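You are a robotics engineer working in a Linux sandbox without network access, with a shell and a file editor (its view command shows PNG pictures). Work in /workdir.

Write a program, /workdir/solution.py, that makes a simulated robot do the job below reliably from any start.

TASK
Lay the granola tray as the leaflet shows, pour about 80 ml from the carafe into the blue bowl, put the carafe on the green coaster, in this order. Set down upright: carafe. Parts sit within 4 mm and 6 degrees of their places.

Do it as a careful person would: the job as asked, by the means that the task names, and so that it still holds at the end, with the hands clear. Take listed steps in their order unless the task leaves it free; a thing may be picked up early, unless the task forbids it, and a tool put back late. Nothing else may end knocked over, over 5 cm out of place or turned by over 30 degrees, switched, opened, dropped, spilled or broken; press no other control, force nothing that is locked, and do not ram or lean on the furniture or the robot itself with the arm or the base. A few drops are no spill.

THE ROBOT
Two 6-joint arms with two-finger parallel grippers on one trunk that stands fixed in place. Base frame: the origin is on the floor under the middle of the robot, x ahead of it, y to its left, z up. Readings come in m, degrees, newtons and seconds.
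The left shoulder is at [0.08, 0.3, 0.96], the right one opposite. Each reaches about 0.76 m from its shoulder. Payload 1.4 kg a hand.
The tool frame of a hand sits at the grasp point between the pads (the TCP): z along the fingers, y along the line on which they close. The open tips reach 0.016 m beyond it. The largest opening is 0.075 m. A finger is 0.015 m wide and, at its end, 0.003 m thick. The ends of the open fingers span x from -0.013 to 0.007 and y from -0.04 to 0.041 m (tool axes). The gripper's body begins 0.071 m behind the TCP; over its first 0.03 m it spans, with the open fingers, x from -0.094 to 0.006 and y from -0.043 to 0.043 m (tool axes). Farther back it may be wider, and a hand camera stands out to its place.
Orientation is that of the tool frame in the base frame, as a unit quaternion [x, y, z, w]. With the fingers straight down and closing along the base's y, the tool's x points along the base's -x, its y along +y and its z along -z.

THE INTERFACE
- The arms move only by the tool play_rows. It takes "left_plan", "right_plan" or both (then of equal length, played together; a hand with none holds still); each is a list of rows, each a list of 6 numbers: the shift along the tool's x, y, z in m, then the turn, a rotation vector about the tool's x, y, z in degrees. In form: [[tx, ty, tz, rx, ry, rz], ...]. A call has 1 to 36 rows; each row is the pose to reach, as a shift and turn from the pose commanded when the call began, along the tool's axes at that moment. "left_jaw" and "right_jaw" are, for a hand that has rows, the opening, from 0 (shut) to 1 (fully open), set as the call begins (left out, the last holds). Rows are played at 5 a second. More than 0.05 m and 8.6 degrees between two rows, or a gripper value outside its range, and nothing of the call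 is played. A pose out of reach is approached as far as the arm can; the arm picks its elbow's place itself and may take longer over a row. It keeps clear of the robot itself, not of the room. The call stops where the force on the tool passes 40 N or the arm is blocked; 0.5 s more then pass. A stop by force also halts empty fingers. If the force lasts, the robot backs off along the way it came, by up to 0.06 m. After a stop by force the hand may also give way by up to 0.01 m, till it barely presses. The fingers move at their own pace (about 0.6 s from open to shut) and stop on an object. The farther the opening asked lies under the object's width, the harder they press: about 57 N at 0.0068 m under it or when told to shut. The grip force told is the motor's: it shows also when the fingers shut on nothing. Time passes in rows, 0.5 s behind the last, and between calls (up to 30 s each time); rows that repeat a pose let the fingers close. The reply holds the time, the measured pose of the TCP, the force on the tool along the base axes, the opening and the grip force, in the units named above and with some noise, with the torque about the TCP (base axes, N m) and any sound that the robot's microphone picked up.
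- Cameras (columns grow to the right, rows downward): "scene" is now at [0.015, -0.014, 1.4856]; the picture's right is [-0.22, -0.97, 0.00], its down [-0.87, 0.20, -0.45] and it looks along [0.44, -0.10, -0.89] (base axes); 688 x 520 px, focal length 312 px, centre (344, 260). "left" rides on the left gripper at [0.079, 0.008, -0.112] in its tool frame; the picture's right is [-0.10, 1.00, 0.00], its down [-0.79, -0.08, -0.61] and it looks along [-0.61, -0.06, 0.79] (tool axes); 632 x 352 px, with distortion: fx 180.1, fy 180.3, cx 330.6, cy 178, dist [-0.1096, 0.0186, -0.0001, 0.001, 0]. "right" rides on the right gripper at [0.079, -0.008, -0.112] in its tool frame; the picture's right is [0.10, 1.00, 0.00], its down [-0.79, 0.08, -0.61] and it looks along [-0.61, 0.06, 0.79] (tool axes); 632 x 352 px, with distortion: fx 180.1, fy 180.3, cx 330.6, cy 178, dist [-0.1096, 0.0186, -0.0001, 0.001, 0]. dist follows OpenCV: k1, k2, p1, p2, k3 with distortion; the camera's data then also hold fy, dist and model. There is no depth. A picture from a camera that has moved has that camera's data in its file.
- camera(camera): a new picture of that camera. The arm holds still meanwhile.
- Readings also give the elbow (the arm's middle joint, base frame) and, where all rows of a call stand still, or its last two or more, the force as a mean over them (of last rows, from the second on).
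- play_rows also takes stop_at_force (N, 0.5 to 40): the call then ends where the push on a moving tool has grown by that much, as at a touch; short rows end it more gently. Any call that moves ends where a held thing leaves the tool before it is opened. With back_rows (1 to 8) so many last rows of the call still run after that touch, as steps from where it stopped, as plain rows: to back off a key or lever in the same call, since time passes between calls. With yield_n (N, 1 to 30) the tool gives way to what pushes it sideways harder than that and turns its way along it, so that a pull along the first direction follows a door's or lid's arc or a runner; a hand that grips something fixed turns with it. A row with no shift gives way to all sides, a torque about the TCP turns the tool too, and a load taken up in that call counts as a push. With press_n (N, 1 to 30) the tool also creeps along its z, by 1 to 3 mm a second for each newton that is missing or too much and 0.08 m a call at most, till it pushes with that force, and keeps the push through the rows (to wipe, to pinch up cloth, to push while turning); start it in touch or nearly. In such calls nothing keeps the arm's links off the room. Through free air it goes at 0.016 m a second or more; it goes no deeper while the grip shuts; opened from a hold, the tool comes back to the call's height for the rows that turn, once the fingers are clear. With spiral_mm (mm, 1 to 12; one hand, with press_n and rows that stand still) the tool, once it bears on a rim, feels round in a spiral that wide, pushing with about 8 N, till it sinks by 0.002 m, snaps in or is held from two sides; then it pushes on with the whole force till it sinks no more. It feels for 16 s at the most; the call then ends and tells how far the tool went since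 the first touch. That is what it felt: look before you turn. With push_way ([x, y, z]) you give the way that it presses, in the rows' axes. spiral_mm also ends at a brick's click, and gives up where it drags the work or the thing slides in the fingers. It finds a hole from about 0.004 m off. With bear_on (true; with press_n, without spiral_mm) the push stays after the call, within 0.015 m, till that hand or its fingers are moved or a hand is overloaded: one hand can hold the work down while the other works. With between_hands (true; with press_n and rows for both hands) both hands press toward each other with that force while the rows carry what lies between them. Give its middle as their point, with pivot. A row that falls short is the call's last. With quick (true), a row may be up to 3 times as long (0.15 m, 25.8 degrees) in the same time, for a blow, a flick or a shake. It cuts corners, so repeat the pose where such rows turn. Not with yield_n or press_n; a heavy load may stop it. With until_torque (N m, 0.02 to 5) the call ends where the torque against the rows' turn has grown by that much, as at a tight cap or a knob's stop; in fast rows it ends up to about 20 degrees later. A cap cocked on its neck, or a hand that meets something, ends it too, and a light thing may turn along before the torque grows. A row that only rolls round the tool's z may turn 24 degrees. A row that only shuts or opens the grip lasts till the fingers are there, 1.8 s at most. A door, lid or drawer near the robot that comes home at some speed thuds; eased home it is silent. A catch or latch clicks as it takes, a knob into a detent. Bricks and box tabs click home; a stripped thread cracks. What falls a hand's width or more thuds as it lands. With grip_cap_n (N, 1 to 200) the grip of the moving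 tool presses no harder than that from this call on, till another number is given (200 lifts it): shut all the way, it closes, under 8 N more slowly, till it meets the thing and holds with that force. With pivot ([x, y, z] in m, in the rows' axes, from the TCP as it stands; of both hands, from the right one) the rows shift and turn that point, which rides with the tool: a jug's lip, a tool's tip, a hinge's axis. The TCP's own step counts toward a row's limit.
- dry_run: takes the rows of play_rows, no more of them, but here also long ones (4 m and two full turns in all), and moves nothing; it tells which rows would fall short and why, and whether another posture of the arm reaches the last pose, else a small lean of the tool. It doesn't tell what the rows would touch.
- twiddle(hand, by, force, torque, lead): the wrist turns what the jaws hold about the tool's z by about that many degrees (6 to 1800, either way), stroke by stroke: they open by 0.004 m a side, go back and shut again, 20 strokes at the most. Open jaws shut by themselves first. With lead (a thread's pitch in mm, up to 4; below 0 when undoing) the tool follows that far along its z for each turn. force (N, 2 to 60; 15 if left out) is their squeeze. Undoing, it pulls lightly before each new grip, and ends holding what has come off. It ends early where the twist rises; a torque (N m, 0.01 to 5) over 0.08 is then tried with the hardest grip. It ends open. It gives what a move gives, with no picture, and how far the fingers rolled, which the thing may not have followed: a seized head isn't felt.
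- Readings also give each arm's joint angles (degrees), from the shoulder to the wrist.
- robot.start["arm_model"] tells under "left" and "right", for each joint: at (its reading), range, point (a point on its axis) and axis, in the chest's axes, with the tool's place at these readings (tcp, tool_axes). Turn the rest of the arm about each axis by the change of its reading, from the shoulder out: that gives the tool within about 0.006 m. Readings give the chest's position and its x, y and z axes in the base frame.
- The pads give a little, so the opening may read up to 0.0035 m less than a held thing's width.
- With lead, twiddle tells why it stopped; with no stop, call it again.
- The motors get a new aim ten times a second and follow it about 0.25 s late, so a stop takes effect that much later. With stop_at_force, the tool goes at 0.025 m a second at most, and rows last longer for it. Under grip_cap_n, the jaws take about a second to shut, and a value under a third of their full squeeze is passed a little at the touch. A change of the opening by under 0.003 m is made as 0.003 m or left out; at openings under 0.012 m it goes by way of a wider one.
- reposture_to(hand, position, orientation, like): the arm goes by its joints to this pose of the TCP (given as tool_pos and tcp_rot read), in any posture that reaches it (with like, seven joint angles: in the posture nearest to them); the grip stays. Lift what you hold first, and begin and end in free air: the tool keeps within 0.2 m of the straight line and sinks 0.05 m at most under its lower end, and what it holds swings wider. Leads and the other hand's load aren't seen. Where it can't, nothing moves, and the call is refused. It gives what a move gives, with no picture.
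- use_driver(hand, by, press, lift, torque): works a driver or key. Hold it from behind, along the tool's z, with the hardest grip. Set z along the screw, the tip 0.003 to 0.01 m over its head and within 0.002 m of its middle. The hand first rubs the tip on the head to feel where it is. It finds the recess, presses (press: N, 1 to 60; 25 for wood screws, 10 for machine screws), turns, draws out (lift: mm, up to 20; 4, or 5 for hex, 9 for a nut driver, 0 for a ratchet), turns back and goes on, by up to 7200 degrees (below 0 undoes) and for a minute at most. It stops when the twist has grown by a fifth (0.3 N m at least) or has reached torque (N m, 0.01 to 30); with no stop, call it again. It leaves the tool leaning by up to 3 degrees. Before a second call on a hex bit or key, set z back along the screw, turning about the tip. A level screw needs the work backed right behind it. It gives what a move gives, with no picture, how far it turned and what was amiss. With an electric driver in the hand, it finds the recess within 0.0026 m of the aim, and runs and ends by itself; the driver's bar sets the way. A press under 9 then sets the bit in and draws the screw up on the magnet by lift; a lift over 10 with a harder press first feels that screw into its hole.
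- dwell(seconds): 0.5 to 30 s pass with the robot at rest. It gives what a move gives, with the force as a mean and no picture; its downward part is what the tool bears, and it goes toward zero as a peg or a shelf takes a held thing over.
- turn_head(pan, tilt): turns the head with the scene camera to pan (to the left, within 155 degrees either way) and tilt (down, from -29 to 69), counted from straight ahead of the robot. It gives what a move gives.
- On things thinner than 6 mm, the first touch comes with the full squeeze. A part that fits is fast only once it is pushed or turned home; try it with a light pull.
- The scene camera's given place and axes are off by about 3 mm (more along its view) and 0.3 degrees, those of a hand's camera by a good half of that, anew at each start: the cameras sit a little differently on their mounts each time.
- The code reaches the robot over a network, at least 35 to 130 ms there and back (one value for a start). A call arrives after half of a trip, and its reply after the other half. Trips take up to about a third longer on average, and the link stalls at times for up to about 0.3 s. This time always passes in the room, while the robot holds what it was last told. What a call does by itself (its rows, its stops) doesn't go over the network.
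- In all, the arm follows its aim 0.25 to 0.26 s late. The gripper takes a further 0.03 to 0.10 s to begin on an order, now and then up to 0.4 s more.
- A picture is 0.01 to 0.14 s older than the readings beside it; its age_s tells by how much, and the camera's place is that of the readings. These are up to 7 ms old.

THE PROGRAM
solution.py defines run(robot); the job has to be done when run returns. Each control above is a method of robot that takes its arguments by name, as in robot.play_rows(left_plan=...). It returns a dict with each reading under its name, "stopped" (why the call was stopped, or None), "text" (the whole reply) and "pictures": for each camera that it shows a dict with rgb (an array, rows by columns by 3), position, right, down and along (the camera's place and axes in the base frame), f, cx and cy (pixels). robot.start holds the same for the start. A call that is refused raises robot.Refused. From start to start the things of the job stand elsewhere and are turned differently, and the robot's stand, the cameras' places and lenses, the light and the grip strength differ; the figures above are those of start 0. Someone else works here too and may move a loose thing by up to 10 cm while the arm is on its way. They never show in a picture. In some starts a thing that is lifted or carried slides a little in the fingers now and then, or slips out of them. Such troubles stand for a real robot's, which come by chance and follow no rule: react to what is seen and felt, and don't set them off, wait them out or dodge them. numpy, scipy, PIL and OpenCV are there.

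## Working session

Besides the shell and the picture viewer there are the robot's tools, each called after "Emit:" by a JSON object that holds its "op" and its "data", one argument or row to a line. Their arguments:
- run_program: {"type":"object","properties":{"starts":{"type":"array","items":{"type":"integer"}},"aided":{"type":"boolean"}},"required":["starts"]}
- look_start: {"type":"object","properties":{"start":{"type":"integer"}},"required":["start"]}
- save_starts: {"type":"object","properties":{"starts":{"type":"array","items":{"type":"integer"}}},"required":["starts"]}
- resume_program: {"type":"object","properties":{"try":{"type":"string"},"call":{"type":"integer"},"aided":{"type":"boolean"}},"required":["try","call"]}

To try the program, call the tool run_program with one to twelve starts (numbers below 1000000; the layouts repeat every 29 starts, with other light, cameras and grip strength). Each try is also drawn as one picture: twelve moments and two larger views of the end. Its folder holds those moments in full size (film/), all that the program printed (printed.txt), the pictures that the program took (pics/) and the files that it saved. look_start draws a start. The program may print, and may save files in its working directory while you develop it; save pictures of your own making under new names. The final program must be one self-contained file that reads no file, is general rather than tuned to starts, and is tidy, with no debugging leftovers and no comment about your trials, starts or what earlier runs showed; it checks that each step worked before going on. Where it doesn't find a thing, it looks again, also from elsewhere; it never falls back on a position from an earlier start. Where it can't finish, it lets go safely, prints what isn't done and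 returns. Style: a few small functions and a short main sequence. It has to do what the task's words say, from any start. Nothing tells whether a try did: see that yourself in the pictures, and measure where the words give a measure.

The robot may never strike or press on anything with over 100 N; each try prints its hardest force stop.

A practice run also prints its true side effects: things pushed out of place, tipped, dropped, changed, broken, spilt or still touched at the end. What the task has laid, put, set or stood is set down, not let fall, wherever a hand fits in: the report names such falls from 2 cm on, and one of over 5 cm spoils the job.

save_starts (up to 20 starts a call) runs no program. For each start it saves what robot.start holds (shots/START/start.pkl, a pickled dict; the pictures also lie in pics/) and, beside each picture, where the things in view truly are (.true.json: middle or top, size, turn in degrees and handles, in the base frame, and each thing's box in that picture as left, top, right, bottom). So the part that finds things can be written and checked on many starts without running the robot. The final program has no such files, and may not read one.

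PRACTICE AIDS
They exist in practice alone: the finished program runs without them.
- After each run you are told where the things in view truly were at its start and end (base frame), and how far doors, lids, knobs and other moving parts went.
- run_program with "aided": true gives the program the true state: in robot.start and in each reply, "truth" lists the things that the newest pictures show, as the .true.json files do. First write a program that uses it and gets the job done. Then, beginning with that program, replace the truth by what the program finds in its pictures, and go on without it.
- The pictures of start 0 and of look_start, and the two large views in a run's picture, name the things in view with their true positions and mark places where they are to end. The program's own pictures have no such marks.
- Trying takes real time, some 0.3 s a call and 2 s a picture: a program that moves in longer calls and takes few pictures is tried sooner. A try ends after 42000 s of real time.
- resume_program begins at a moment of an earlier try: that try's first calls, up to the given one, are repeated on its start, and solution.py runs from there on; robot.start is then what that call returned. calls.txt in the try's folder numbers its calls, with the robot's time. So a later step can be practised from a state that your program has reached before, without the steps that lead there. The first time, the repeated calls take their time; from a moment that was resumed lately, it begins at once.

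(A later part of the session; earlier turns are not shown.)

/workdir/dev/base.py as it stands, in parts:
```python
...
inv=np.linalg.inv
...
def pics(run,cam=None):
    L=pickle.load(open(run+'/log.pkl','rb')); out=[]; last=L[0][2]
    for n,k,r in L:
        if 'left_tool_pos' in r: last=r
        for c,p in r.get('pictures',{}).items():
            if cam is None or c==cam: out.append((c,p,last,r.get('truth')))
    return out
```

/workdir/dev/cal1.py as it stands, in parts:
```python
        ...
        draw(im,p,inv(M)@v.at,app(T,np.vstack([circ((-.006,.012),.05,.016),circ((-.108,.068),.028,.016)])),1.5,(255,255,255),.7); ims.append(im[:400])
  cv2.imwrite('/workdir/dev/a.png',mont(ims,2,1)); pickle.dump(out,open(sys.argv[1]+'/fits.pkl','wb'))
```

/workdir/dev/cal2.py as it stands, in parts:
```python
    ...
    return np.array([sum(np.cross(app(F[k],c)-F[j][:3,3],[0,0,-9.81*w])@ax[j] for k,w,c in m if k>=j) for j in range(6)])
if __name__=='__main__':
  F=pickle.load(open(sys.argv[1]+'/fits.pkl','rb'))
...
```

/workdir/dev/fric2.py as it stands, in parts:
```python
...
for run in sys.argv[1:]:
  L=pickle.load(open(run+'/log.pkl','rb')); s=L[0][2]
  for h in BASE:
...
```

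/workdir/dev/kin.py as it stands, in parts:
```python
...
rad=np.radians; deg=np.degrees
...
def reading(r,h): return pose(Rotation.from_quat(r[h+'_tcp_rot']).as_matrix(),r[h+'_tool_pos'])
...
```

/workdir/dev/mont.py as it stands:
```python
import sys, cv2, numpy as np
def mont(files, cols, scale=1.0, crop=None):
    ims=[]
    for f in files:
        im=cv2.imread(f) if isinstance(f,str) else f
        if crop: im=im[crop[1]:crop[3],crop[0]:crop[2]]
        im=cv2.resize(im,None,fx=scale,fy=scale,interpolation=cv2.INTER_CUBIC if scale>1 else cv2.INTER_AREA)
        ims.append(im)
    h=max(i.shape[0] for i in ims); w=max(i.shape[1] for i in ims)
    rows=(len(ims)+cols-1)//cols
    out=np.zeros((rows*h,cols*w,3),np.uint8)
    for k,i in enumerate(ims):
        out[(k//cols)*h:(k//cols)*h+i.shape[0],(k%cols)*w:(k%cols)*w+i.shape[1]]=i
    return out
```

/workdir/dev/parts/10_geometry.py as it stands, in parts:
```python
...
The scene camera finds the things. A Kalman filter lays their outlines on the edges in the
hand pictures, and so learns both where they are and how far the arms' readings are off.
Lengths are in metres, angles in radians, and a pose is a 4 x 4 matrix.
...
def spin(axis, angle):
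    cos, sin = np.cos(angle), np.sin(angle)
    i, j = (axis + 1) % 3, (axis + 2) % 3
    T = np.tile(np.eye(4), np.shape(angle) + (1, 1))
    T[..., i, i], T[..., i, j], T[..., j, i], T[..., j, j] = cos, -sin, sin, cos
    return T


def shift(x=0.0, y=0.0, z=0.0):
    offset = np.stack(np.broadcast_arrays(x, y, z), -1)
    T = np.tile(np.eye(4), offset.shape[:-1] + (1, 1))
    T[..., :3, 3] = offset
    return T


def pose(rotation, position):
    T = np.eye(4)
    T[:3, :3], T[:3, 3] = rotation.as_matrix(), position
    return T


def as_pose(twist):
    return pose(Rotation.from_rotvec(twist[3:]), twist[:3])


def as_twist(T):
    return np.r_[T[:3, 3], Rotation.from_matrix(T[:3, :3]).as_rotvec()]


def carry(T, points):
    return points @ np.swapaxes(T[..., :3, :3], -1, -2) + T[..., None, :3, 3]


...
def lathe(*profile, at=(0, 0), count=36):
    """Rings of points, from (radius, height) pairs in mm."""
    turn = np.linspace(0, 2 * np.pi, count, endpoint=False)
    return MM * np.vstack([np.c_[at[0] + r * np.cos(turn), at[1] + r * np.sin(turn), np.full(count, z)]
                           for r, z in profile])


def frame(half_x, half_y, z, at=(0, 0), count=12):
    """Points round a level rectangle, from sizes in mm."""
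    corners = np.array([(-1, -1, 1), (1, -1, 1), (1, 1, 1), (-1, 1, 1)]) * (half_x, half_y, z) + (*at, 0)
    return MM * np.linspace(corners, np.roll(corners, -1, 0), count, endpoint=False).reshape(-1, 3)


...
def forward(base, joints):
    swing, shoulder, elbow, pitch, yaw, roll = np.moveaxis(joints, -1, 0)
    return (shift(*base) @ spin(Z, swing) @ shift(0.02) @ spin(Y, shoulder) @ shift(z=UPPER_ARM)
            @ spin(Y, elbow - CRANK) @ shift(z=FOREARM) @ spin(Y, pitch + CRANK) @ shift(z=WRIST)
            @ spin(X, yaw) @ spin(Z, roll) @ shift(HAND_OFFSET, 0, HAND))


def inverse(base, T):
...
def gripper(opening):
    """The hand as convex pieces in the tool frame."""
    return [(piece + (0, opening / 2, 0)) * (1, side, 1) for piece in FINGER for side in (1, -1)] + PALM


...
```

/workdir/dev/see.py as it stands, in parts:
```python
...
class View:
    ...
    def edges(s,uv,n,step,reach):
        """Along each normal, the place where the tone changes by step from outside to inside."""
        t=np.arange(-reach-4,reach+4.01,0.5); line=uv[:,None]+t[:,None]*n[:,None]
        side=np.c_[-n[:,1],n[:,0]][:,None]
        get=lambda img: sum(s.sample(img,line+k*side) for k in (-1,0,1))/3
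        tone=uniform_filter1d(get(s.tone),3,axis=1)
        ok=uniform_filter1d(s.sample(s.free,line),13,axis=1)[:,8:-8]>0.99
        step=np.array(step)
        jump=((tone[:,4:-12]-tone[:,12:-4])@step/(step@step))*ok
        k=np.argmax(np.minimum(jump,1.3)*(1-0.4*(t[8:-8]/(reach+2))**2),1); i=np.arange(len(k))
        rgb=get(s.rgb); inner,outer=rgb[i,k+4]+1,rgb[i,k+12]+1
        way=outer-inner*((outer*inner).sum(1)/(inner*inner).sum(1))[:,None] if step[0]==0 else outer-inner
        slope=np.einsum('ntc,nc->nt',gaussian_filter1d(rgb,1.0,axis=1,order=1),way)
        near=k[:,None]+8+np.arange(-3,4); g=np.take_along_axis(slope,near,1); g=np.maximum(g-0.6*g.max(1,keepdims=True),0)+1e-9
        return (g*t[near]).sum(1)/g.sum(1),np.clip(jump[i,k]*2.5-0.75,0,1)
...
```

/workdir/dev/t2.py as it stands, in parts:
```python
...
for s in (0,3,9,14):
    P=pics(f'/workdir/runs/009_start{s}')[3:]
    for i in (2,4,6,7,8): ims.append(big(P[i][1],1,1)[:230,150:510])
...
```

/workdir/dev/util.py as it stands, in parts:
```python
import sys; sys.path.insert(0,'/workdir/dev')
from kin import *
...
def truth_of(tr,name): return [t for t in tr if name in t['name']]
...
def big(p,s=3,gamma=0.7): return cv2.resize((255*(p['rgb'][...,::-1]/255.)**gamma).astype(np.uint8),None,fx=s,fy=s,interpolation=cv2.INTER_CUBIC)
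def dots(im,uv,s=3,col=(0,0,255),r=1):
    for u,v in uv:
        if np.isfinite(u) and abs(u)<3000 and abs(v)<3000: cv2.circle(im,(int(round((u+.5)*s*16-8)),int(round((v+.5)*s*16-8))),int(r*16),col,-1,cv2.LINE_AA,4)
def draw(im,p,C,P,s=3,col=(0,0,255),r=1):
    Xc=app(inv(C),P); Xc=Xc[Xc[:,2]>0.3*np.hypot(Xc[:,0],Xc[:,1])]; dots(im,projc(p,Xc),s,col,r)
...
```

```bash
cd /workdir/dev/parts; cat > 20_things.py <<'E'
# ---------------------------------------------------------------- the things

TABLE, START_HEIGHT = 0.74, 0.744
ANY_EDGE, DARK_LINE = "any edge", "dark line"
ROUND, ONE_WAY = spin(Z, rad(np.arange(0, 360, 10))), np.eye(4)[None]


@dataclass
class Outline:
    """A convex piece of a thing, and how the tone changes from outside it to inside."""
    points: np.ndarray
    step: object            # in log brightness, log red/green and log green/blue
    rough: float = 0.2 * MM
    side: int = 0           # 1 or -1: only the half toward or away from the camera shows


@dataclass
class Kind:
    name: str
    solid: np.ndarray       # points on its surface; the origin is the middle of its foot
    outlines: list
    marks: list             # (points, colour, weight): what tells it in a picture
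    turns: np.ndarray       # the turns that leave it looking the same
    grips: np.ndarray = None
    width: float = 0.0      # between the pads
    opening: float = 0.0    # of the fingers round it, where room is scarce
    squeeze: float = 0.0


def oval_bar(*sections):
    """Points round oval sections (x, half width, half thickness, height) in mm."""
    turn = np.linspace(0, 2 * np.pi, 12, endpoint=False)
    return MM * np.vstack([np.c_[np.full(12, x), w * np.cos(turn), z + t * np.sin(turn)] for x, w, t, z in sections])


def tray_kind():
    box, coaster = np.r_[frame(150, 115, 0), frame(150, 115, 20)], lathe((40, 12), at=(-100, -65))
    solid = np.r_[frame(147, 112, 20, count=30), frame(26, 109, 15, (108, 0), count=24)]
    return Kind("tray", solid, [Outline(box, (0, 0.4, 0.4)), Outline(coaster, (0, -0.6, -0.2))], [], ONE_WAY)


def bowl_kind():
    body = lathe((38, 1), (45, 8), (49, 18), (52, 30), (54, 40), (59.3, 47))
    return Kind("bowl", body, [Outline(body, (0, -0.15, -0.25), 0.6 * MM)], [], ROUND)


def cluster_kind():
    body = lathe((6, 0.5), (12, 5), (14.2, 11.5), (12, 18), (6, 22.5), count=16)
    return Kind("cluster", body, [Outline(body, (0, 0.2, 0.35), 1.2 * MM)], [], ROUND)


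def spoon_kind():
    handle = oval_bar((-98, 4, 2, 4), (-92, 9.5, 4, 4.5), (-50, 11, 6, 8.5), (10, 10, 7, 14.5))
    head = oval_bar((40, 6, 1, 13), (55, 18, 5, 8), (70, 20, 6, 7), (85, 16, 4, 8), (99, 4, 1, 12))
    return Kind("spoon", np.r_[handle, head], [Outline(handle, (0, -0.6, 0.1), 0.5 * MM)], [], ONE_WAY)


def pot_kind():
    body = lathe((21.5, 0), (22.5, 15), (22.5, 30), (22.5, 44))
    outlines = [Outline(body, ANY_EDGE), Outline(lathe((18.5, 44)), (0, 0.5, 0.3), side=1),
                Outline(lathe((18.5, 34)), (0, 0.5, 0.3), side=-1)]
    return Kind("pot", body, outlines, [], ROUND)


def carafe_kind():
    body = lathe((26, 0), (26, 25), (25.5, 50), (24.5, 75), (20, 95), (20, 112))
    outlines = [Outline(lathe((19, 111)), DARK_LINE), Outline(lathe((24, 3), (24, 60)), ANY_EDGE, 0.6 * MM)]
    return Kind("carafe", body, outlines, [], ROUND)


TRAY, BOWL, CLUSTER, SPOON, POT, CARAFE = (tray_kind(), bowl_kind(), cluster_kind(), spoon_kind(),
                                           pot_kind(), carafe_kind())


E
cat > 30_seeing.py <<'E'
# ---------------------------------------------------------------- seeing

class Belief:
    """One Gaussian over all errors: of the arms, of the cameras and of the things' poses."""

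    def __init__(self):
        self.mean, self.cov = np.zeros(0), np.zeros((0, 0))

    def add(self, sigma):
        part = np.arange(len(sigma)) + len(self.mean)
        self.mean, self.cov = np.pad(self.mean, (0, len(sigma))), np.pad(self.cov, (0, len(sigma)))
        self.forget(part, sigma)
        return part

    def forget(self, part, sigma, keep=0.0):
        self.mean[part] *= keep
        self.cov[part] *= keep
        self.cov[:, part] *= keep
        self.cov[part, part] += np.square(sigma) * (1 - keep**2)


def spread(across, up, tilt, turn):
    """Standard deviations of a pose, from mm and degrees."""
    return np.r_[across * MM, across * MM, up * MM, rad([tilt, tilt, turn])]


class Thing:
    def __init__(self, belief, kind):
        self.belief, self.kind, self.error = belief, kind, belief.add(np.zeros(6))
        self.anchor = self.holder = None

    def put(self, at, sigma, holder=None):
        self.anchor, self.holder = at if holder is None else inv(holder.pose()) @ at, holder
        self.belief.forget(self.error, sigma)

    def pose(self, state=None):
        state = self.belief.mean if state is None else state
        own = self.anchor @ as_pose(state[self.error])
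        return own if self.holder is None else self.holder.pose(state) @ own


def camera_pose(picture):
    axes = np.column_stack([picture[name] for name in ("right", "down", "along")])
    return pose(Rotation.from_matrix(axes), picture["position"])


class View:
    """A picture, with a function that gives the camera's pose from the errors that it depends on."""

    def __init__(self, picture, belief, pose_of, errors, hidden_by=()):
        self.belief, self.pose_of, self.errors = belief, pose_of, errors
        self.focal = np.array([picture["f"], picture.get("fy", picture["f"])])
        self.centre, self.lens = np.array([picture["cx"], picture["cy"]]), picture.get("dist", np.zeros(5))
        self.rgb = picture["rgb"].astype(np.float32)
        logs = np.log(cv2.GaussianBlur(self.rgb, (0, 0), 0.7) + 6)
        self.tone = np.dstack([logs.mean(2), -np.diff(logs, axis=2)])
        self.free = np.pad(np.ones(np.subtract(logs.shape[:2], 4), np.float32), 2)
        for piece in hidden_by:
            rim = self.silhouette(piece, self.pose())[0]
            if len(rim):
                cv2.fillPoly(self.free, [self.pixels(rim).round().astype(np.int32)], 0)

    def pose(self):
        return self.pose_of(self.belief.mean)

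    def pixels(self, points, camera=None):
        local = carry(inv(self.pose() if camera is None else camera), points)
        x, y = np.moveaxis(local[..., :2] / np.maximum(local[..., 2:], MM), -1, 0)
        k1, k2, p1, p2, k3 = self.lens
        r = x * x + y * y
        gain = 1 + r * (k1 + r * (k2 + r * k3))
        bent = np.stack([x * gain + 2 * p1 * x * y + p2 * (r + 2 * x * x),
                         y * gain + 2 * p2 * x * y + p1 * (r + 2 * y * y)], -1)
        return np.clip(bent * self.focal + self.centre, -3000, 3000)

    @staticmethod
    def sample(image, pixels):
        return cv2.remap(image, pixels.astype(np.float32), None, cv2.INTER_LINEAR)

    def silhouette(self, points, camera):
        """Points 3 pixels apart on the outline of a convex piece, and its normals in the picture."""
        local = carry(inv(camera), points)
        ahead = local[:, 2] > 0.25 * norm(local[:, :2], axis=1)
        if ahead.sum() < 3:
            return np.zeros((0, 3)), np.zeros((0, 2))
        flat = (1000 * local[ahead, :2] / local[ahead, 2:]).astype(np.float32)
        corners = points[ahead][cv2.convexHull(flat, returnPoints=False)[:, 0]]
        loop = np.linspace(corners, np.roll(corners, -1, 0), 8, endpoint=False, axis=1).reshape(-1, 3)
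        loop = np.r_[loop, loop[:1]]
        way = np.r_[0, np.cumsum(np.clip(norm(np.diff(self.pixels(loop, camera), axis=0), axis=1), 1e-6, 100))]
        stations = np.arange(0, way[-1], min(3, way[-1] / 24))
        before, rim, after = (np.column_stack([np.interp(stations + d, way, c, period=way[-1]) for c in loop.T])
                              for d in (-1.5, 0, 1.5))
        du, dv = (self.pixels(after, camera) - self.pixels(before, camera)).T
        return rim, np.c_[dv, -du] / (np.hypot(du, dv)[:, None] + 1e-9)

    def edges(self, pixels, normals, step, reach):
        """How far along each normal the best edge lies, and how well it shows (0 to 1)."""
        offsets = np.arange(-reach - 4, reach + 4.1, 0.5)
        line = pixels[:, None] + offsets[:, None] * normals[:, None]
        across = (normals[:, ::-1] * (-1, 1))[:, None]
        tone, rgb = (sum(self.sample(image, line + k * across) for k in (-1, 0, 1)) / 3
                     for image in (self.tone, self.rgb))
        tone = uniform_filter1d(tone, 3, axis=1)
        inside, middle, outside = tone[:, 4:-12], tone[:, 8:-8], tone[:, 12:-4]
        if step == DARK_LINE:
            match = (np.minimum(inside, outside) - middle)[..., 0] / 0.15
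        elif step == ANY_EDGE:
            match = norm((inside - outside) * (1, 2, 2), axis=2) / 0.2
        else:
            match = (inside - outside) @ step / np.dot(step, step)
        match *= uniform_filter1d(self.sample(self.free, line), 15, axis=1)[:, 8:-8] > 0.99
        best = np.argmax(np.tanh(match) * (1 - 0.4 * (offsets[8:-8] / (reach + 2))**2), 1)
        each = np.arange(len(best))
        if step == DARK_LINE:
            sharp = -gaussian_filter1d(tone[..., 0], 1.5, axis=1, order=2) * -1
        else:
            inner, outer = rgb[each, best + 4] + 1, rgb[each, best + 12] + 1
            shade = 1 if step == ANY_EDGE else ((outer * inner).sum(1) / (inner * inner).sum(1))[:, None]
            sharp = np.einsum("ntc,nc->nt", gaussian_filter1d(rgb, 1, axis=1, order=1), outer - shade * inner)
        near = best[:, None] + 8 + np.arange(-3, 4)
        sharp = np.take_along_axis(sharp, near, 1)
        peak = np.maximum(sharp - 0.6 * sharp.max(1, keepdims=True), 0) + 1e-9
        return (peak * offsets[near]).sum(1) / peak.sum(1), np.clip(2.5 * match[each, best] - 0.75, 0, 1)

    def matches(self, outlines, camera, reach):
        """Rows of: outline point, normal, edge pixel, strength, scatter in pixels, outline number."""
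        rows = [np.zeros((0, 10))]
        for number, outline in enumerate(outlines):
            points, normals = self.silhouette(outline.points, camera)
            if len(points) == 0:
                continue
            pixels = self.pixels(points, camera)
            outward = points[:, :2] - outline.points[:, :2].mean(0)
            facing = outward @ camera[:2, 3] / (norm(outward, axis=1) * norm(camera[:2, 3]) + 1e-9)
            shown = (self.sample(self.free, pixels[None])[0] > 0.99) & (outline.side * (facing - 0.35 * outline.side) >= 0)
            if shown.any():
                points, normals, pixels = points[shown], normals[shown], pixels[shown]
                offset, strength = self.edges(pixels, normals, outline.step, reach)
                scatter = np.hypot(0.5, outline.rough * self.focal[0] / norm(points - camera[:3, 3], axis=1))
                rows.append(np.c_[points, normals, pixels + offset[:, None] * normals, strength, scatter,
                                  np.full(len(points), number)])
        return np.vstack(rows)

    def fit(self, thing, least=0.4):
        """Lays the thing's outlines on the picture. Where enough of them fit, the belief learns from it."""
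        belief, outlines = self.belief, thing.kind.outlines
        active = np.r_[self.errors, thing.error]
        nudges = 1e-5 * np.eye(len(belief.mean))[active]
        camera = lambda state: inv(thing.pose(state)) @ self.pose_of(state)
        state, prior = belief.mean, belief.cov[np.ix_(active, active)]
        moves = np.array([as_twist(inv(camera(state)) @ camera(state + nudge)) for nudge in nudges]).T / 1e-5

        def slopes(points, at):
            here = self.pixels(points, at)
            return here, np.stack([self.pixels(points, at @ as_pose(d)) - here for d in 1e-5 * np.eye(6)], -1) / 1e-5 @ moves

        here, slope = slopes(np.vstack([outline.points for outline in outlines]), camera(state))
        shown = self.sample(self.free, here[None])[0] > 0.99
        if not shown.any():
            return False
        doubt = np.median(np.sqrt(np.einsum("nij,jk,nik->n", slope, prior, slope))[shown])
        for reach in np.geomspace(np.clip(2 * doubt + 2, 4, 30), 3, 4).round():
            rows = self.matches(outlines, camera(state), reach)
            if len(rows) < 12:
                return False
            here, slope = slopes(rows[:, :3], camera(state))
            normals, strength, scatter = rows[:, 3:5], rows[:, 7], rows[:, 8]
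            swell = rows[:, 9:] == np.arange(len(outlines))
            design = np.c_[np.einsum("ni,nij->nj", normals, slope), swell]
            step = np.r_[(state - belief.mean)[active], np.zeros(len(outlines))]
            target = ((rows[:, 5:7] - here) * normals).sum(1) + design @ step
            joint = np.diag(np.r_[np.zeros(len(active)), np.full(len(outlines), 0.35**2)])
            joint[:len(active), :len(active)] = prior
            for width in np.geomspace(reach / 2, max(reach / 8, 0.5), 4):
                scale = np.maximum(width, 1.5 * scatter)
                weight = 0.4 * strength / (1 + ((target - design @ step) / scale)**2)**2 / scale**2
                info = design.T @ (weight[:, None] * design)
                gain = inv(np.eye(len(joint)) + info @ joint)
                pull = gain @ design.T @ (weight * target)
                step = joint @ pull
            state = belief.mean + belief.cov[:, active] @ pull[:len(active)]
        good = strength * (np.abs(target - design @ step) < 2 * scatter)
        self.debug = dict(rows=rows, miss=target - design @ step, good=good, swell=step[len(active):], doubt=doubt)
        if good.sum() < max(10, least * len(rows)):
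            return False
        learned = belief.cov[:, active] @ (gain @ info)[:len(active), :len(active)] @ belief.cov[active]
        belief.mean, belief.cov = state, belief.cov - (learned + learned.T) / 2
        return True


E
cat > 40_arm.py <<'E'
# ---------------------------------------------------------------- moving

FLEX = spread(1.5, 1.5, 0.35, 0.35)     # the part of an arm's error that changes with its posture


class Arm:
    """Moves to true poses: it makes up for the errors of the readings and for the joints' friction."""

    def __init__(self, robot, belief, side):
        self.robot, self.belief, self.side = robot, belief, side
        self.base = np.add(robot.start["arm_model"][side]["point"][0][:2] + [0], robot.start["chest position"])
        self.zero = belief.add(rad([1.5, 1.5, 1.5, 3, 3, 3]))
        self.stand = belief.add(np.full(3, 8 * MM))
        self.flex = belief.add(FLEX)
        self.mount_error = belief.add(spread(1.2, 2, 0.15, 0.15))
        self.aim = self.read(robot.start)
        self.joints, self.way = inverse(self.base, self.aim), np.zeros(6)
        self.mount = inv(self.aim) @ camera_pose(robot.start["pictures"][side])

    def read(self, reply):
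        self.opening = reply[self.side + "_opening"]
        return pose(Rotation.from_quat(reply[self.side + "_tcp_rot"]), reply[self.side + "_tool_pos"])

    def note(self, reading):
        joints = inverse(self.base, reading)
        self.belief.forget(self.flex, FLEX, keep=0.995 * np.exp(-norm(joints - self.joints) / 1.2))
        self.joints = joints

    def pose(self, state=None):
        state = self.belief.mean if state is None else state
        return forward(self.base + state[self.stand], self.joints + state[self.zero]) @ as_pose(state[self.flex])

    def joints_for(self, T):
        state = self.belief.mean
        return inverse(self.base + state[self.stand], T @ inv(as_pose(state[self.flex]))) - state[self.zero]

    def look(self):
        picture = self.robot.camera(camera=self.side)["pictures"][self.side]
        self.note(camera_pose(picture) @ inv(self.mount))
        return View(picture, self.belief, lambda state: self.pose(state) @ self.mount @ as_pose(state[self.mount_error]),
                    np.r_[self.zero, self.stand, self.flex, self.mount_error],
                    [carry(self.pose(), piece) for piece in gripper(self.opening)[:5]])


E
cd ..; cat > build.sh <<'E'
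#!/bin/bash
cat /workdir/dev/parts/*.py > /workdir/dev/sol.py
E
chmod +x build.sh; ./build.sh
python - <<'E'
import pickle
s=pickle.load(open('/workdir/shots/3/start.pkl','rb')); print(s['arm_model']['left']['point'],s['chest position'])
E
cat > ev1.py <<'E'
import sys,pickle; sys.path.insert(0,'/workdir/dev')
from sol import *
import util as U, time
np.set_printoptions(precision=1,suppress=True,linewidth=200)
class Fake:
    def __init__(s,st): s.start=st
    def camera(s,camera): return s.next
KIND={'bamboo':TRAY,'bowl':BOWL,'cluster':CLUSTER,'spoon':SPOON,'syrup':POT,'carafe':CARAFE}
def tp(t,z=0.744): return shift(*t['centre'][:2],z)@spin(Z,rad(t['yaw']))
def overlay(v,th,S=4,size=90):
    d=v.debug; cam=inv(th.pose())@v.pose(); r=d['rows']; uv=v.pixels(r[:,:3],cam); c=uv.mean(0)
    im=U.big({'rgb':v.rgb},S,0.7); U.dots(im,uv,S,(255,0,0),1); U.dots(im,r[d['good']>.3,5:7],S,(0,255,255),1); U.dots(im,r[(d['good']<=.3)&(r[:,7]>.3),5:7],S,(0,0,255),1)
    h=max(np.ptp(uv,axis=0).max()/2+12,25)*S
    return cv2.resize(cv2.getRectSubPix(im,(int(2*h),int(2*h)),tuple((c+.5)*S)),(size*4,size*4),interpolation=cv2.INTER_AREA)
def process(run,cb):
    L=pickle.load(open(run+'/log.pkl','rb')); rb=Fake(L[0][2]); B=Belief(); arms={h:Arm(rb,B,h) for h in ('left','right')}
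    se=B.add(spread(3,5,.3,.3)); tray=Thing(B,TRAY); th=Thing(B,None); i=0
    for n,k,r in L[1:]:
        if n!='camera': continue
        c=k['camera']; tr=r['truth']; rb.next=r
        if c=='scene':
            C=camera_pose(r['pictures'][c]); v=View(r['pictures'][c],B,lambda s,C=C:C@as_pose(s[se]),se)
            if tray.anchor is None: T0=tp(U.truth_of(tr,'bamboo')[0],.74); tray.put(T0,spread(.3,0,0,.3))
        else: v=arms[c].look()
        ok=v.fit(tray); cb(i,c,v,tray,ok,T0,B,arms,se)
        name={2:'bowl',3:'cluster',4:'cluster',6:'spoon',7:'syrup',8:'carafe'}.get(i)
        if name:
            t=U.truth_of(tr,name); t=min(t,key=lambda t:norm(np.subtract(t['centre'],arms[c].pose()[:3,3]))); th.kind=KIND[name]; th.put(tp(t),spread(3,1,0.2,3))
            ok=v.fit(th); cb(i,c,v,th,ok,tp(t),B,arms,se)
        i+=1
if __name__=='__main__':
    ims=[]
    def cb(i,c,v,th,ok,T,B,arms,se):
        if not hasattr(v,'debug'): return
        d=v.debug; e=as_twist(inv(T)@th.pose())
        if th.kind is not TRAY or i==0: print(i,c,th.kind.name,ok,'%d/%d'%(d['good'].sum(),len(d['good'])),'doubt %.0f'%d['doubt'],'swell',np.round(d['swell']*10),'err',(th.pose()-T)[:3,3]*1e3,'%.1f'%deg(e[5]),*([B.mean[se][:3]*1e3] if i==0 else []))
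        if i in (2,4,6,7,8) and th.kind is not TRAY: ims.append(overlay(v,th))
        del v.debug
    for s in sys.argv[1:]: process(f'/workdir/runs/009_start{s}',cb)
    cv2.imwrite('/workdir/dev/a.png',U.mont(ims,5,1))
E
time python ev1.py 0 3 9 14
```

```text
[[0.06, 0.3, -0.0409], [0.08, 0.2998, 0.0], [0.08, 0.2998, 0.0], [0.1983, 0.299, 0.236], [0.4401, 0.2974, 0.164], [0.4798, 0.2971, 0.0902], [0.4404, 0.2974, 0.0547]] [-0.0001, 0.0001, 0.9601]
0 scene tray True 140/149 doubt 3 swell [-6.  0.] err [ 0. -0.  0.] -0.1 [-1.3  1.  -1.9]
2 left bowl True 92/120 doubt 5 swell [3.] err [-0.9  1.9  0.8] 0.0
3 left cluster True 29/31 doubt 5 swell [-1.] err [-3.4  1.4 -0.3] -0.0
4 left cluster True 16/19 doubt 4 swell [0.] err [-2.2  1.4 -0.4] -0.1
6 right spoon True 59/63 doubt 6 swell [-1.] err [ 0.2 -3.1  0.1] -0.4
7 right pot True 45/83 doubt 4 swell [ 0. -1. -2.] err [ 0.3 -2.  -0.1] 0.1
8 right carafe True 38/83 doubt 6 swell [2. 1.] err [ 2.1 -1.8  0.8] -0.0
0 scene tray True 129/156 doubt 3 swell [-4.  0.] err [ 0. -0.  0.] -0.0 [-0.8  0.6  0.1]
2 left bowl True 90/123 doubt 5 swell [3.] err [-0.6  0.1  0.9] -0.3
3 left cluster True 26/30 doubt 5 swell [0.] err [-3.1 -0.3 -0.2] -0.1
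4 left cluster True 32/34 doubt 5 swell [0.] err [-2.7  0.6 -0.2] 0.1
6 right spoon True 43/54 doubt 4 swell [-1.] err [ 1.4 -1.4  0.1] 0.5
7 right pot True 49/91 doubt 5 swell [-0. -0. -0.] err [ 0.8 -1.8 -0. ] -0.2
8 right carafe True 52/86 doubt 6 swell [-1.  2.] err [ 0.3 -1.5  0.3] -0.1
0 scene tray True 152/156 doubt 3 swell [-4.  0.] err [0. 0. 0.] -0.1 [0.6 1.  0.3]
2 left bowl True 87/123 doubt 5 swell [2.] err [-0.7  2.2  0.5] -0.1
3 left cluster True 18/30 doubt 5 swell [0.] err [-2.5  3.2 -0.2] -0.0
4 left cluster True 22/34 doubt 5 swell [0.] err [-2.8  2.  -0.3] -0.0
6 right spoon True 70/91 doubt 7 swell [0.] err [ 1.3 -0.6  0.3] -1.3
7 right pot True 49/89 doubt 4 swell [ 1. -1. -1.] err [-0.  -1.9 -0. ] 0.1
8 right carafe True 50/82 doubt 6 swell [1. 1.] err [ 2.  -0.9  0.7] -0.0
0 scene tray True 129/159 doubt 3 swell [-2.  0.] err [ 0. -0.  0.] 0.0 [-0.   0.2 -3.9]
2 left bowl True 92/124 doubt 5 swell [4.] err [-0.1  1.4  1.1] -0.6
3 left cluster True 26/30 doubt 5 swell [0.] err [-1.5  2.   0. ] 0.0
4 left cluster True 31/33 doubt 5 swell [0.] err [-1.2  2.1  0. ] -0.1
6 right spoon False 0/70 doubt 7 swell [0.] err [0. 0. 0.] -0.0
7 right pot False 8/81 doubt 7 swell [ 0.  0. -0.] err [0. 0. 0.] -0.0
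8 right carafe True 42/99 doubt 5 swell [-0.  2.] err [-0.7 -1.6  0.1] -0.1
real	0m2.373s
user	0m2.464s
sys	0m0.098s
```

View /workdir/dev/a.png

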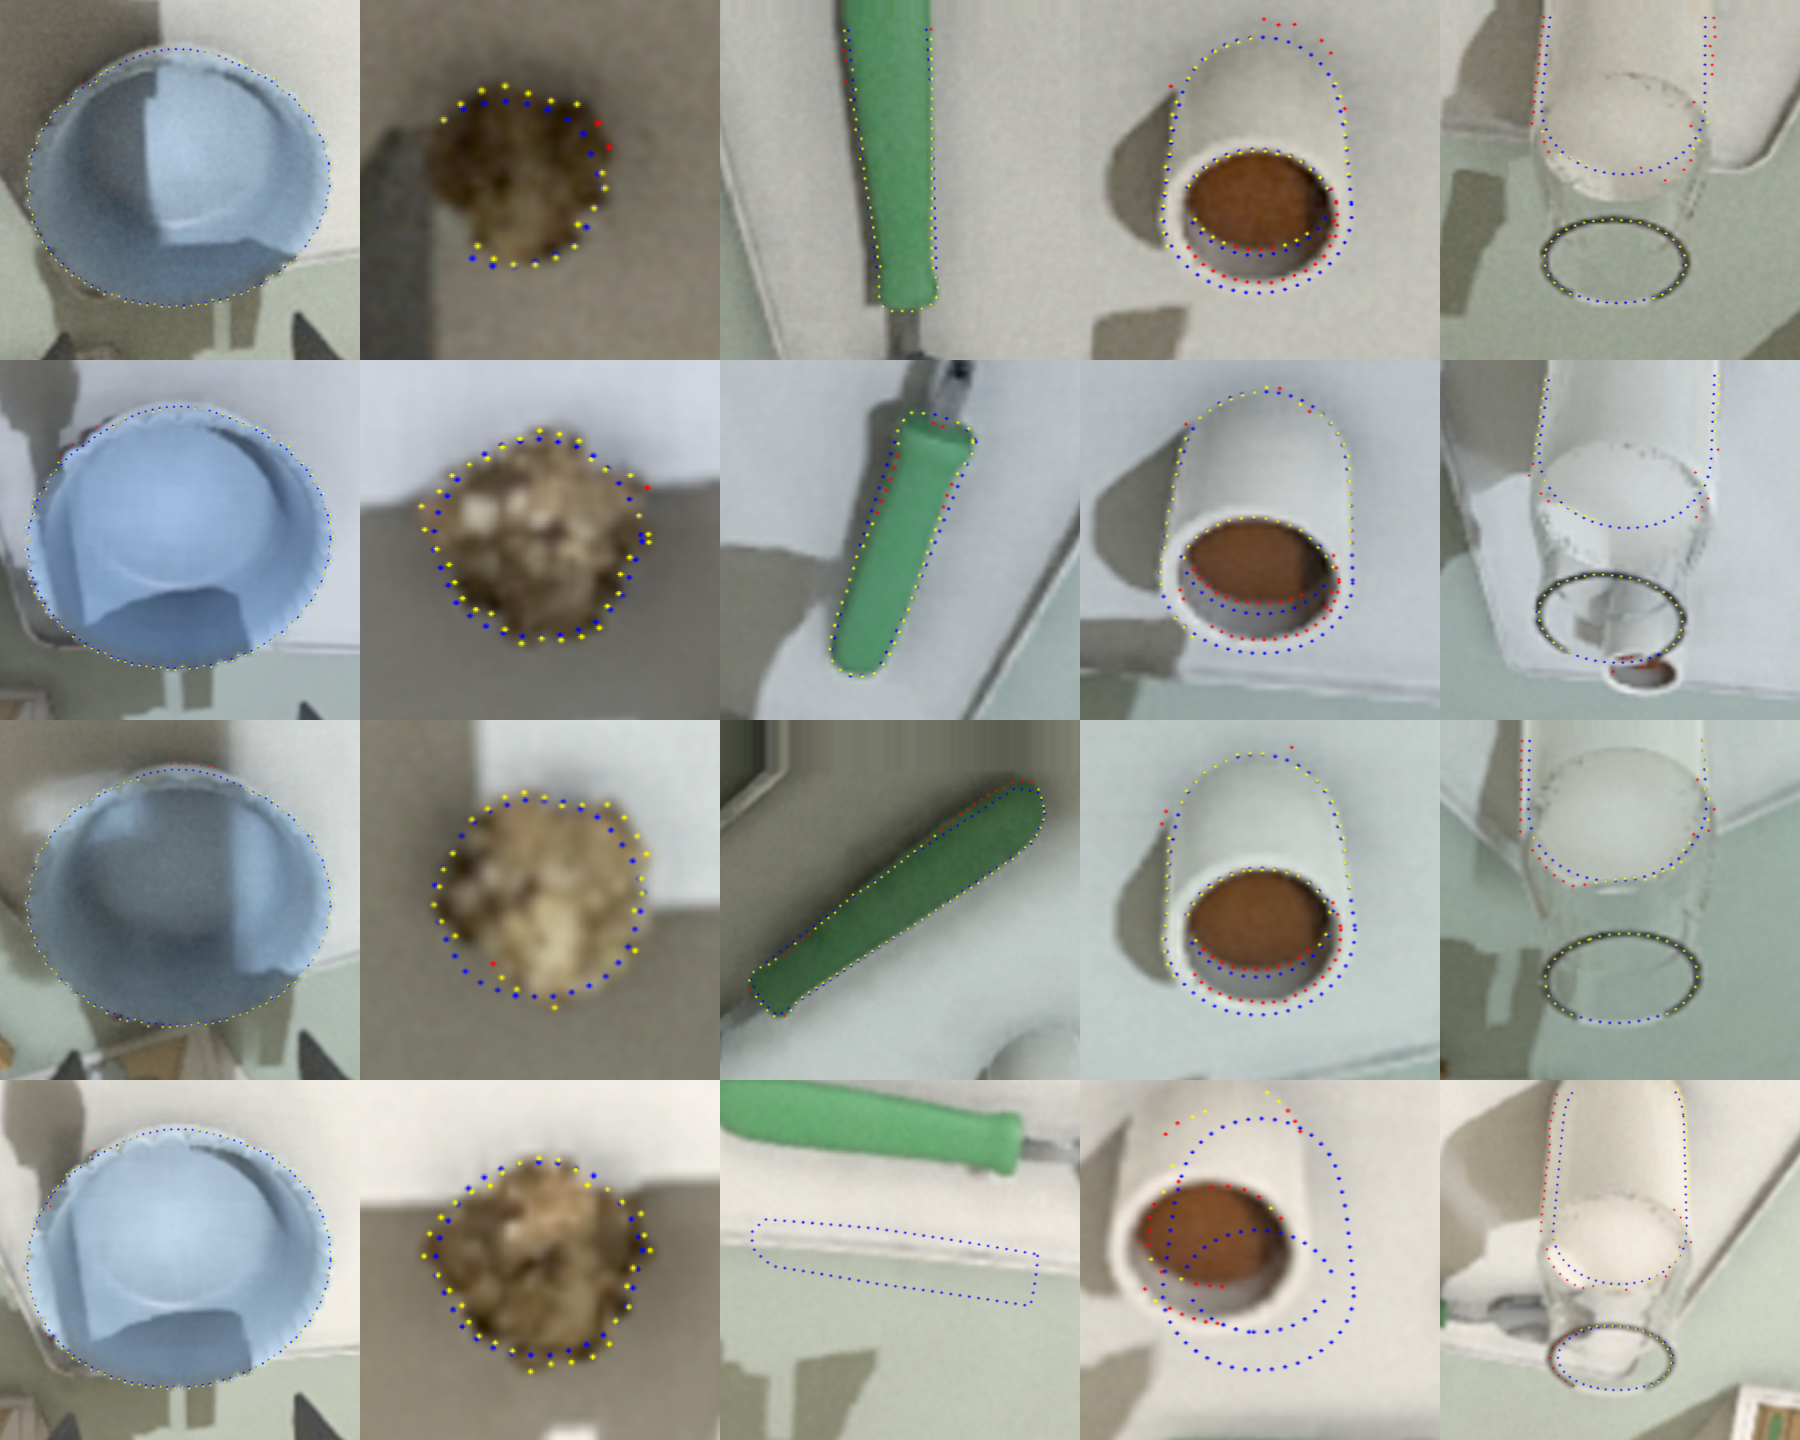

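```bash
cd /workdir/dev; cat > t2.py <<'E'
from ev1 import *
ims=[]
def cb(i,c,v,th,ok,T,B,arms,se):
    if not hasattr(v,'debug'): return
    d=v.debug
    if th.kind is TRAY and c!='scene':
        a=arms[c]; print(i,c,ok,'%d/%d'%(d['good'].sum(),len(d['good'])),'doubt %.0f'%d['doubt'],np.round(d['swell']*10),deg(B.mean[a.zero]),B.mean[a.stand]*1e3)
        if i in (1,5) and s in (14,1,6): ims.append(overlay(v,th,2,140))
    del v.debug
for s in (14,1,6,11,18): print(s); process(f'/workdir/runs/009_start{s}',cb)
cv2.imwrite('/workdir/dev/a.png',U.mont(ims,3,1))
E
python t2.py
```

```text
14
1 left True 232/255 doubt 31 [-1.  3.] [-0.2  0.1 -0.1  0.9 -1.   2.6] [ 2.6 -0.4  1.7]
2 left True 120/124 doubt 5 [-2.  0.] [ 0.2 -0.4  0.3  1.2 -0.3  3. ] [ 5.5 -3.1  1.6]
3 left True 77/82 doubt 5 [-1.  0.] [-0.1  0.   0.2  1.1 -0.2  2.7] [ 7.1 -0.9  2.7]
4 left True 56/66 doubt 3 [-2.  0.] [-0.1 -0.2  0.   1.5 -0.2  2.6] [ 7.9 -0.5  0.7]
5 right True 142/212 doubt 27 [ 1. -0.] [-0.6  0.3  0.4  3.2 -0.2  0.5] [3.2 0.7 2.6]
6 right False 2/54 doubt 9 [-0.  0.] [-0.6  0.3  0.4  3.2 -0.2  0.5] [3.2 0.7 2.6]
7 right False 0/55 doubt 9 [-0.  0.] [-0.6  0.3  0.4  3.2 -0.2  0.5] [3.2 0.7 2.6]
8 right True 110/124 doubt 5 [-2.  0.] [-0.5  0.7  0.3  2.4 -0.7  0.7] [ 3.2 -4.4  4.9]
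1
1 left True 150/171 doubt 26 [-1.  0.] [ 0.4 -0.2  0.3  0.8  0.   1. ] [-0.3  4.   0.5]
2 left True 111/119 doubt 7 [1. 0.] [-0.3 -0.8  1.1  1.   0.2  0.4] [9.3 2.9 1.6]
3 left True 114/119 doubt 4 [-1.  0.] [ 0.  -0.   0.8  0.5  0.8  0.6] [8.  4.2 5. ]
4 left True 100/106 doubt 3 [-1.  0.] [ 0.1 -0.1  0.7  0.7  0.8  0.6] [8.  4.2 3.9]
5 right True 194/235 doubt 28 [-2.  3.] [-0.1 -0.2 -0.2  0.8  1.8  2. ] [-1.4  2.   2.5]
6 right True 88/112 doubt 6 [-1.  0.] [ 0.3 -0.  -0.1  0.7  1.7  2.6] [ 2.8 -0.5  4.5]
6
1 left True 212/229 doubt 28 [0. 4.] [-0.  -0.2  0.  -0.6 -1.2 -2.6] [-5.3  1.5 -1.3]
2 left True 163/189 doubt 5 [-1.  0.] [-0.2 -0.4  0.2 -0.4 -1.1 -3. ] [-1.4  1.7 -0.8]
3 left True 133/166 doubt 4 [-2.  1.] [-0.2 -0.1  0.1 -0.6 -0.9 -3.1] [-1.   2.2  0.9]
4 left True 120/164 doubt 2 [-2.  2.] [-0.3 -0.1  0.1 -0.5 -0.8 -3.1] [-0.1  2.9  0.7]
5 right True 176/217 doubt 25 [-3.  0.] [ 0.3 -0.1 -0.1 -0.5 -0.7 -0.8] [-0.6 -0.  -0.2]
6 right True 59/78 doubt 8 [1. 0.] [-0.  -0.6  0.3 -0.4 -1.2 -1.2] [ 1.1  2.2 -1.3]
7 right True 166/188 doubt 2 [-3.  3.] [-0.6 -0.2 -0.1 -0.7 -2.2 -1.9] [-1.5  0.7 -1.3]
8 right True 87/109 doubt 4 [-1.  4.] [-0.6 -0.4 -0.1 -0.6 -2.2 -1.9] [-2.2  1.2 -2.8]
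11
1 left True 156/179 doubt 30 [-0.  0.] [-0.1  0.5  0.2  0.5 -0.8  2.4] [ 2.7 -1.2 -0.6]
2 left True 221/290 doubt 5 [-2. -0.] [-0.2  1.4 -0.7  0.8 -0.6  2.2] [ 5.1 -0.2  4.3]
3 left True 172/213 doubt 3 [-3. -0.] [-0.2  1.3 -0.7  0.9 -0.6  2.1] [5.2 0.4 3.3]
4 left True 172/223 doubt 2 [-4. -1.] [-0.2  1.3 -1.2  1.3 -0.6  2.2] [5.2 0.5 1.4]
5 right True 198/255 doubt 32 [-3.  3.] [-0.2 -0.5 -0.  -0.4 -0.7  1.5] [-3.5 -1.4 -0. ]
6 right True 68/106 doubt 4 [0. 0.] [-0.8 -0.3 -0.3 -0.2 -0.9  1.2] [-5.6  2.3 -0. ]
8 right True 38/57 doubt 8 [-1.  0.] [-0.5 -0.1 -0.2 -0.4 -1.   1.4] [-4.3  0.9  1.7]
18
1 left True 200/212 doubt 25 [-1.  4.] [-0.3 -0.5  0.3 -1.6 -0.7  1.2] [-5.   4.4 -2.4]
2 left True 136/183 doubt 7 [-2.  1.] [ 0.1 -0.6  0.7 -1.7  0.1  1.5] [-3.1  1.5  0.5]
3 left True 74/83 doubt 5 [-1.  0.] [ 0.  -0.4  0.7 -1.8  0.2  1.4] [-2.2  2.4  1.3]
4 left True 60/68 doubt 4 [-2.  0.] [-0.  -0.5  0.6 -1.6  0.2  1.3] [-1.6  3.   0.4]
5 right True 179/247 doubt 31 [1. 2.] [-2.5  1.   0.1  5.3 -2.3 -0.8] [13.8 -4.   5.1]
6 right False 23/93 doubt 13 [ 0. -0.] [-2.5  1.   0.1  5.3 -2.3 -0.8] [13.8 -4.   5.1]
7 right True 70/144 doubt 9 [1. 0.] [-2.3  0.   1.1  5.8 -2.5 -0.4] [21.9 -0.3  4.9]
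8 right True 139/177 doubt 3 [-1.  3.] [-2.3 -0.4  1.1  6.2 -2.6 -0.3] [22.7 -0.4  1.7]
```

View /workdir/dev/a.png

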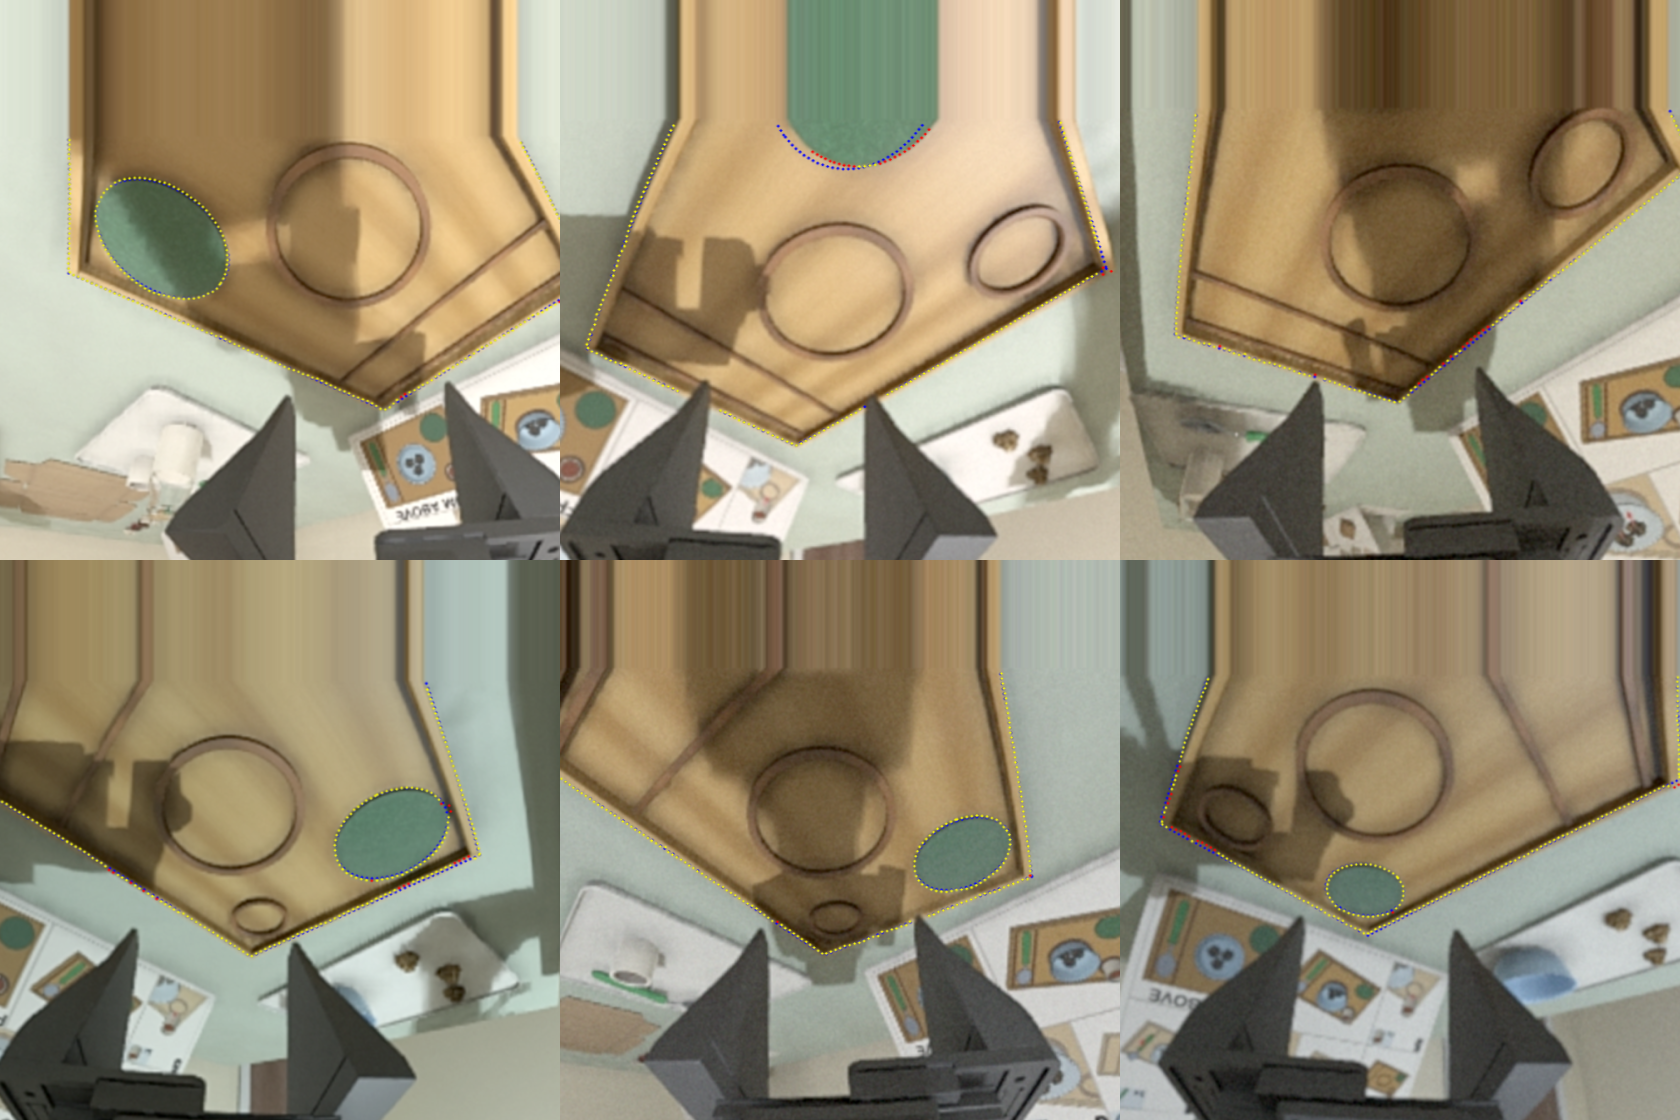

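```bash
cd /workdir/dev; cat > t2.py <<'E'
from ev1 import *
ims=[]
for s in (14,18):
  P=U.pics(f'/workdir/runs/009_start{s}')[3:]
  for i in (5,6,7,8):
    c,p,r,t=P[i]; H=U.reading(r,c); C=camera_pose(p)
    print(s,i,p['age_s'],(inv(H)@C)[:3,3]*1e3,r['right_joint angles'],r['right_ft_force'])
    im=U.big(p,1.4,.8); T=tp(U.truth_of(t,'bamboo')[0],.74) if U.truth_of(t,'bamboo') else T
    U.draw(im,p,C,carry(T,frame(150,115,20,count=40)),1.4)
    for n in ('spoon','syrup','carafe'):
        for x in U.truth_of(t,n): U.draw(im,p,C,carry(tp(x),KIND[n].solid),1.4,(255,0,0))
    if i<8: ims.append(im[:330])
cv2.imwrite('/workdir/dev/a.png',U.mont(ims,2,1))
E
python t2.py
```

```text
14 5 0.024 [  79.    -8.4 -112. ] [44.0, 50.2, 0.0, 58.2, 48.6, 90.6, -1.1] [0.5, 1.0, 1.5]
14 6 0.041 [  75.    -8.5 -114.6] [-4.6, 54.7, 0.0, 48.3, 54.3, 90.1, -0.1] [8.0, -0.6, 0.7]
14 7 0.044 [  78.3   -7.9 -111.8] [-13.8, 26.6, 0.0, 97.4, 33.5, 90.1, -0.1] [0.0, 1.0, 2.1]
14 8 0.021 [  79.3   -8.6 -111.5] [6.1, 5.8, 0.0, 121.9, 6.9, 90.0, 0.2] [-0.3, -0.6, 1.7]
18 5 0.101 [  78.7   -7.6 -111.4] [42.0, 22.6, 0.0, 102.7, 30.9, 90.0, -1.1] [1.6, 1.1, 1.1]
18 6 0.103 [  78.8   -7.4 -111.8] [-6.0, 41.2, 0.0, 73.3, 43.2, 90.2, 0.0] [1.2, 0.1, 2.5]
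18 7 0.112 [  78.9   -7.2 -111.9] [-18.2, 19.8, 0.0, 106.6, 31.3, 90.2, 0.8] [0.5, -0.6, 1.5]
18 8 0.131 [  78.8   -7.1 -111.9] [3.6, -6.6, 0.0, 134.4, 7.4, 89.7, 0.0] [0.4, 0.1, 1.6]
```

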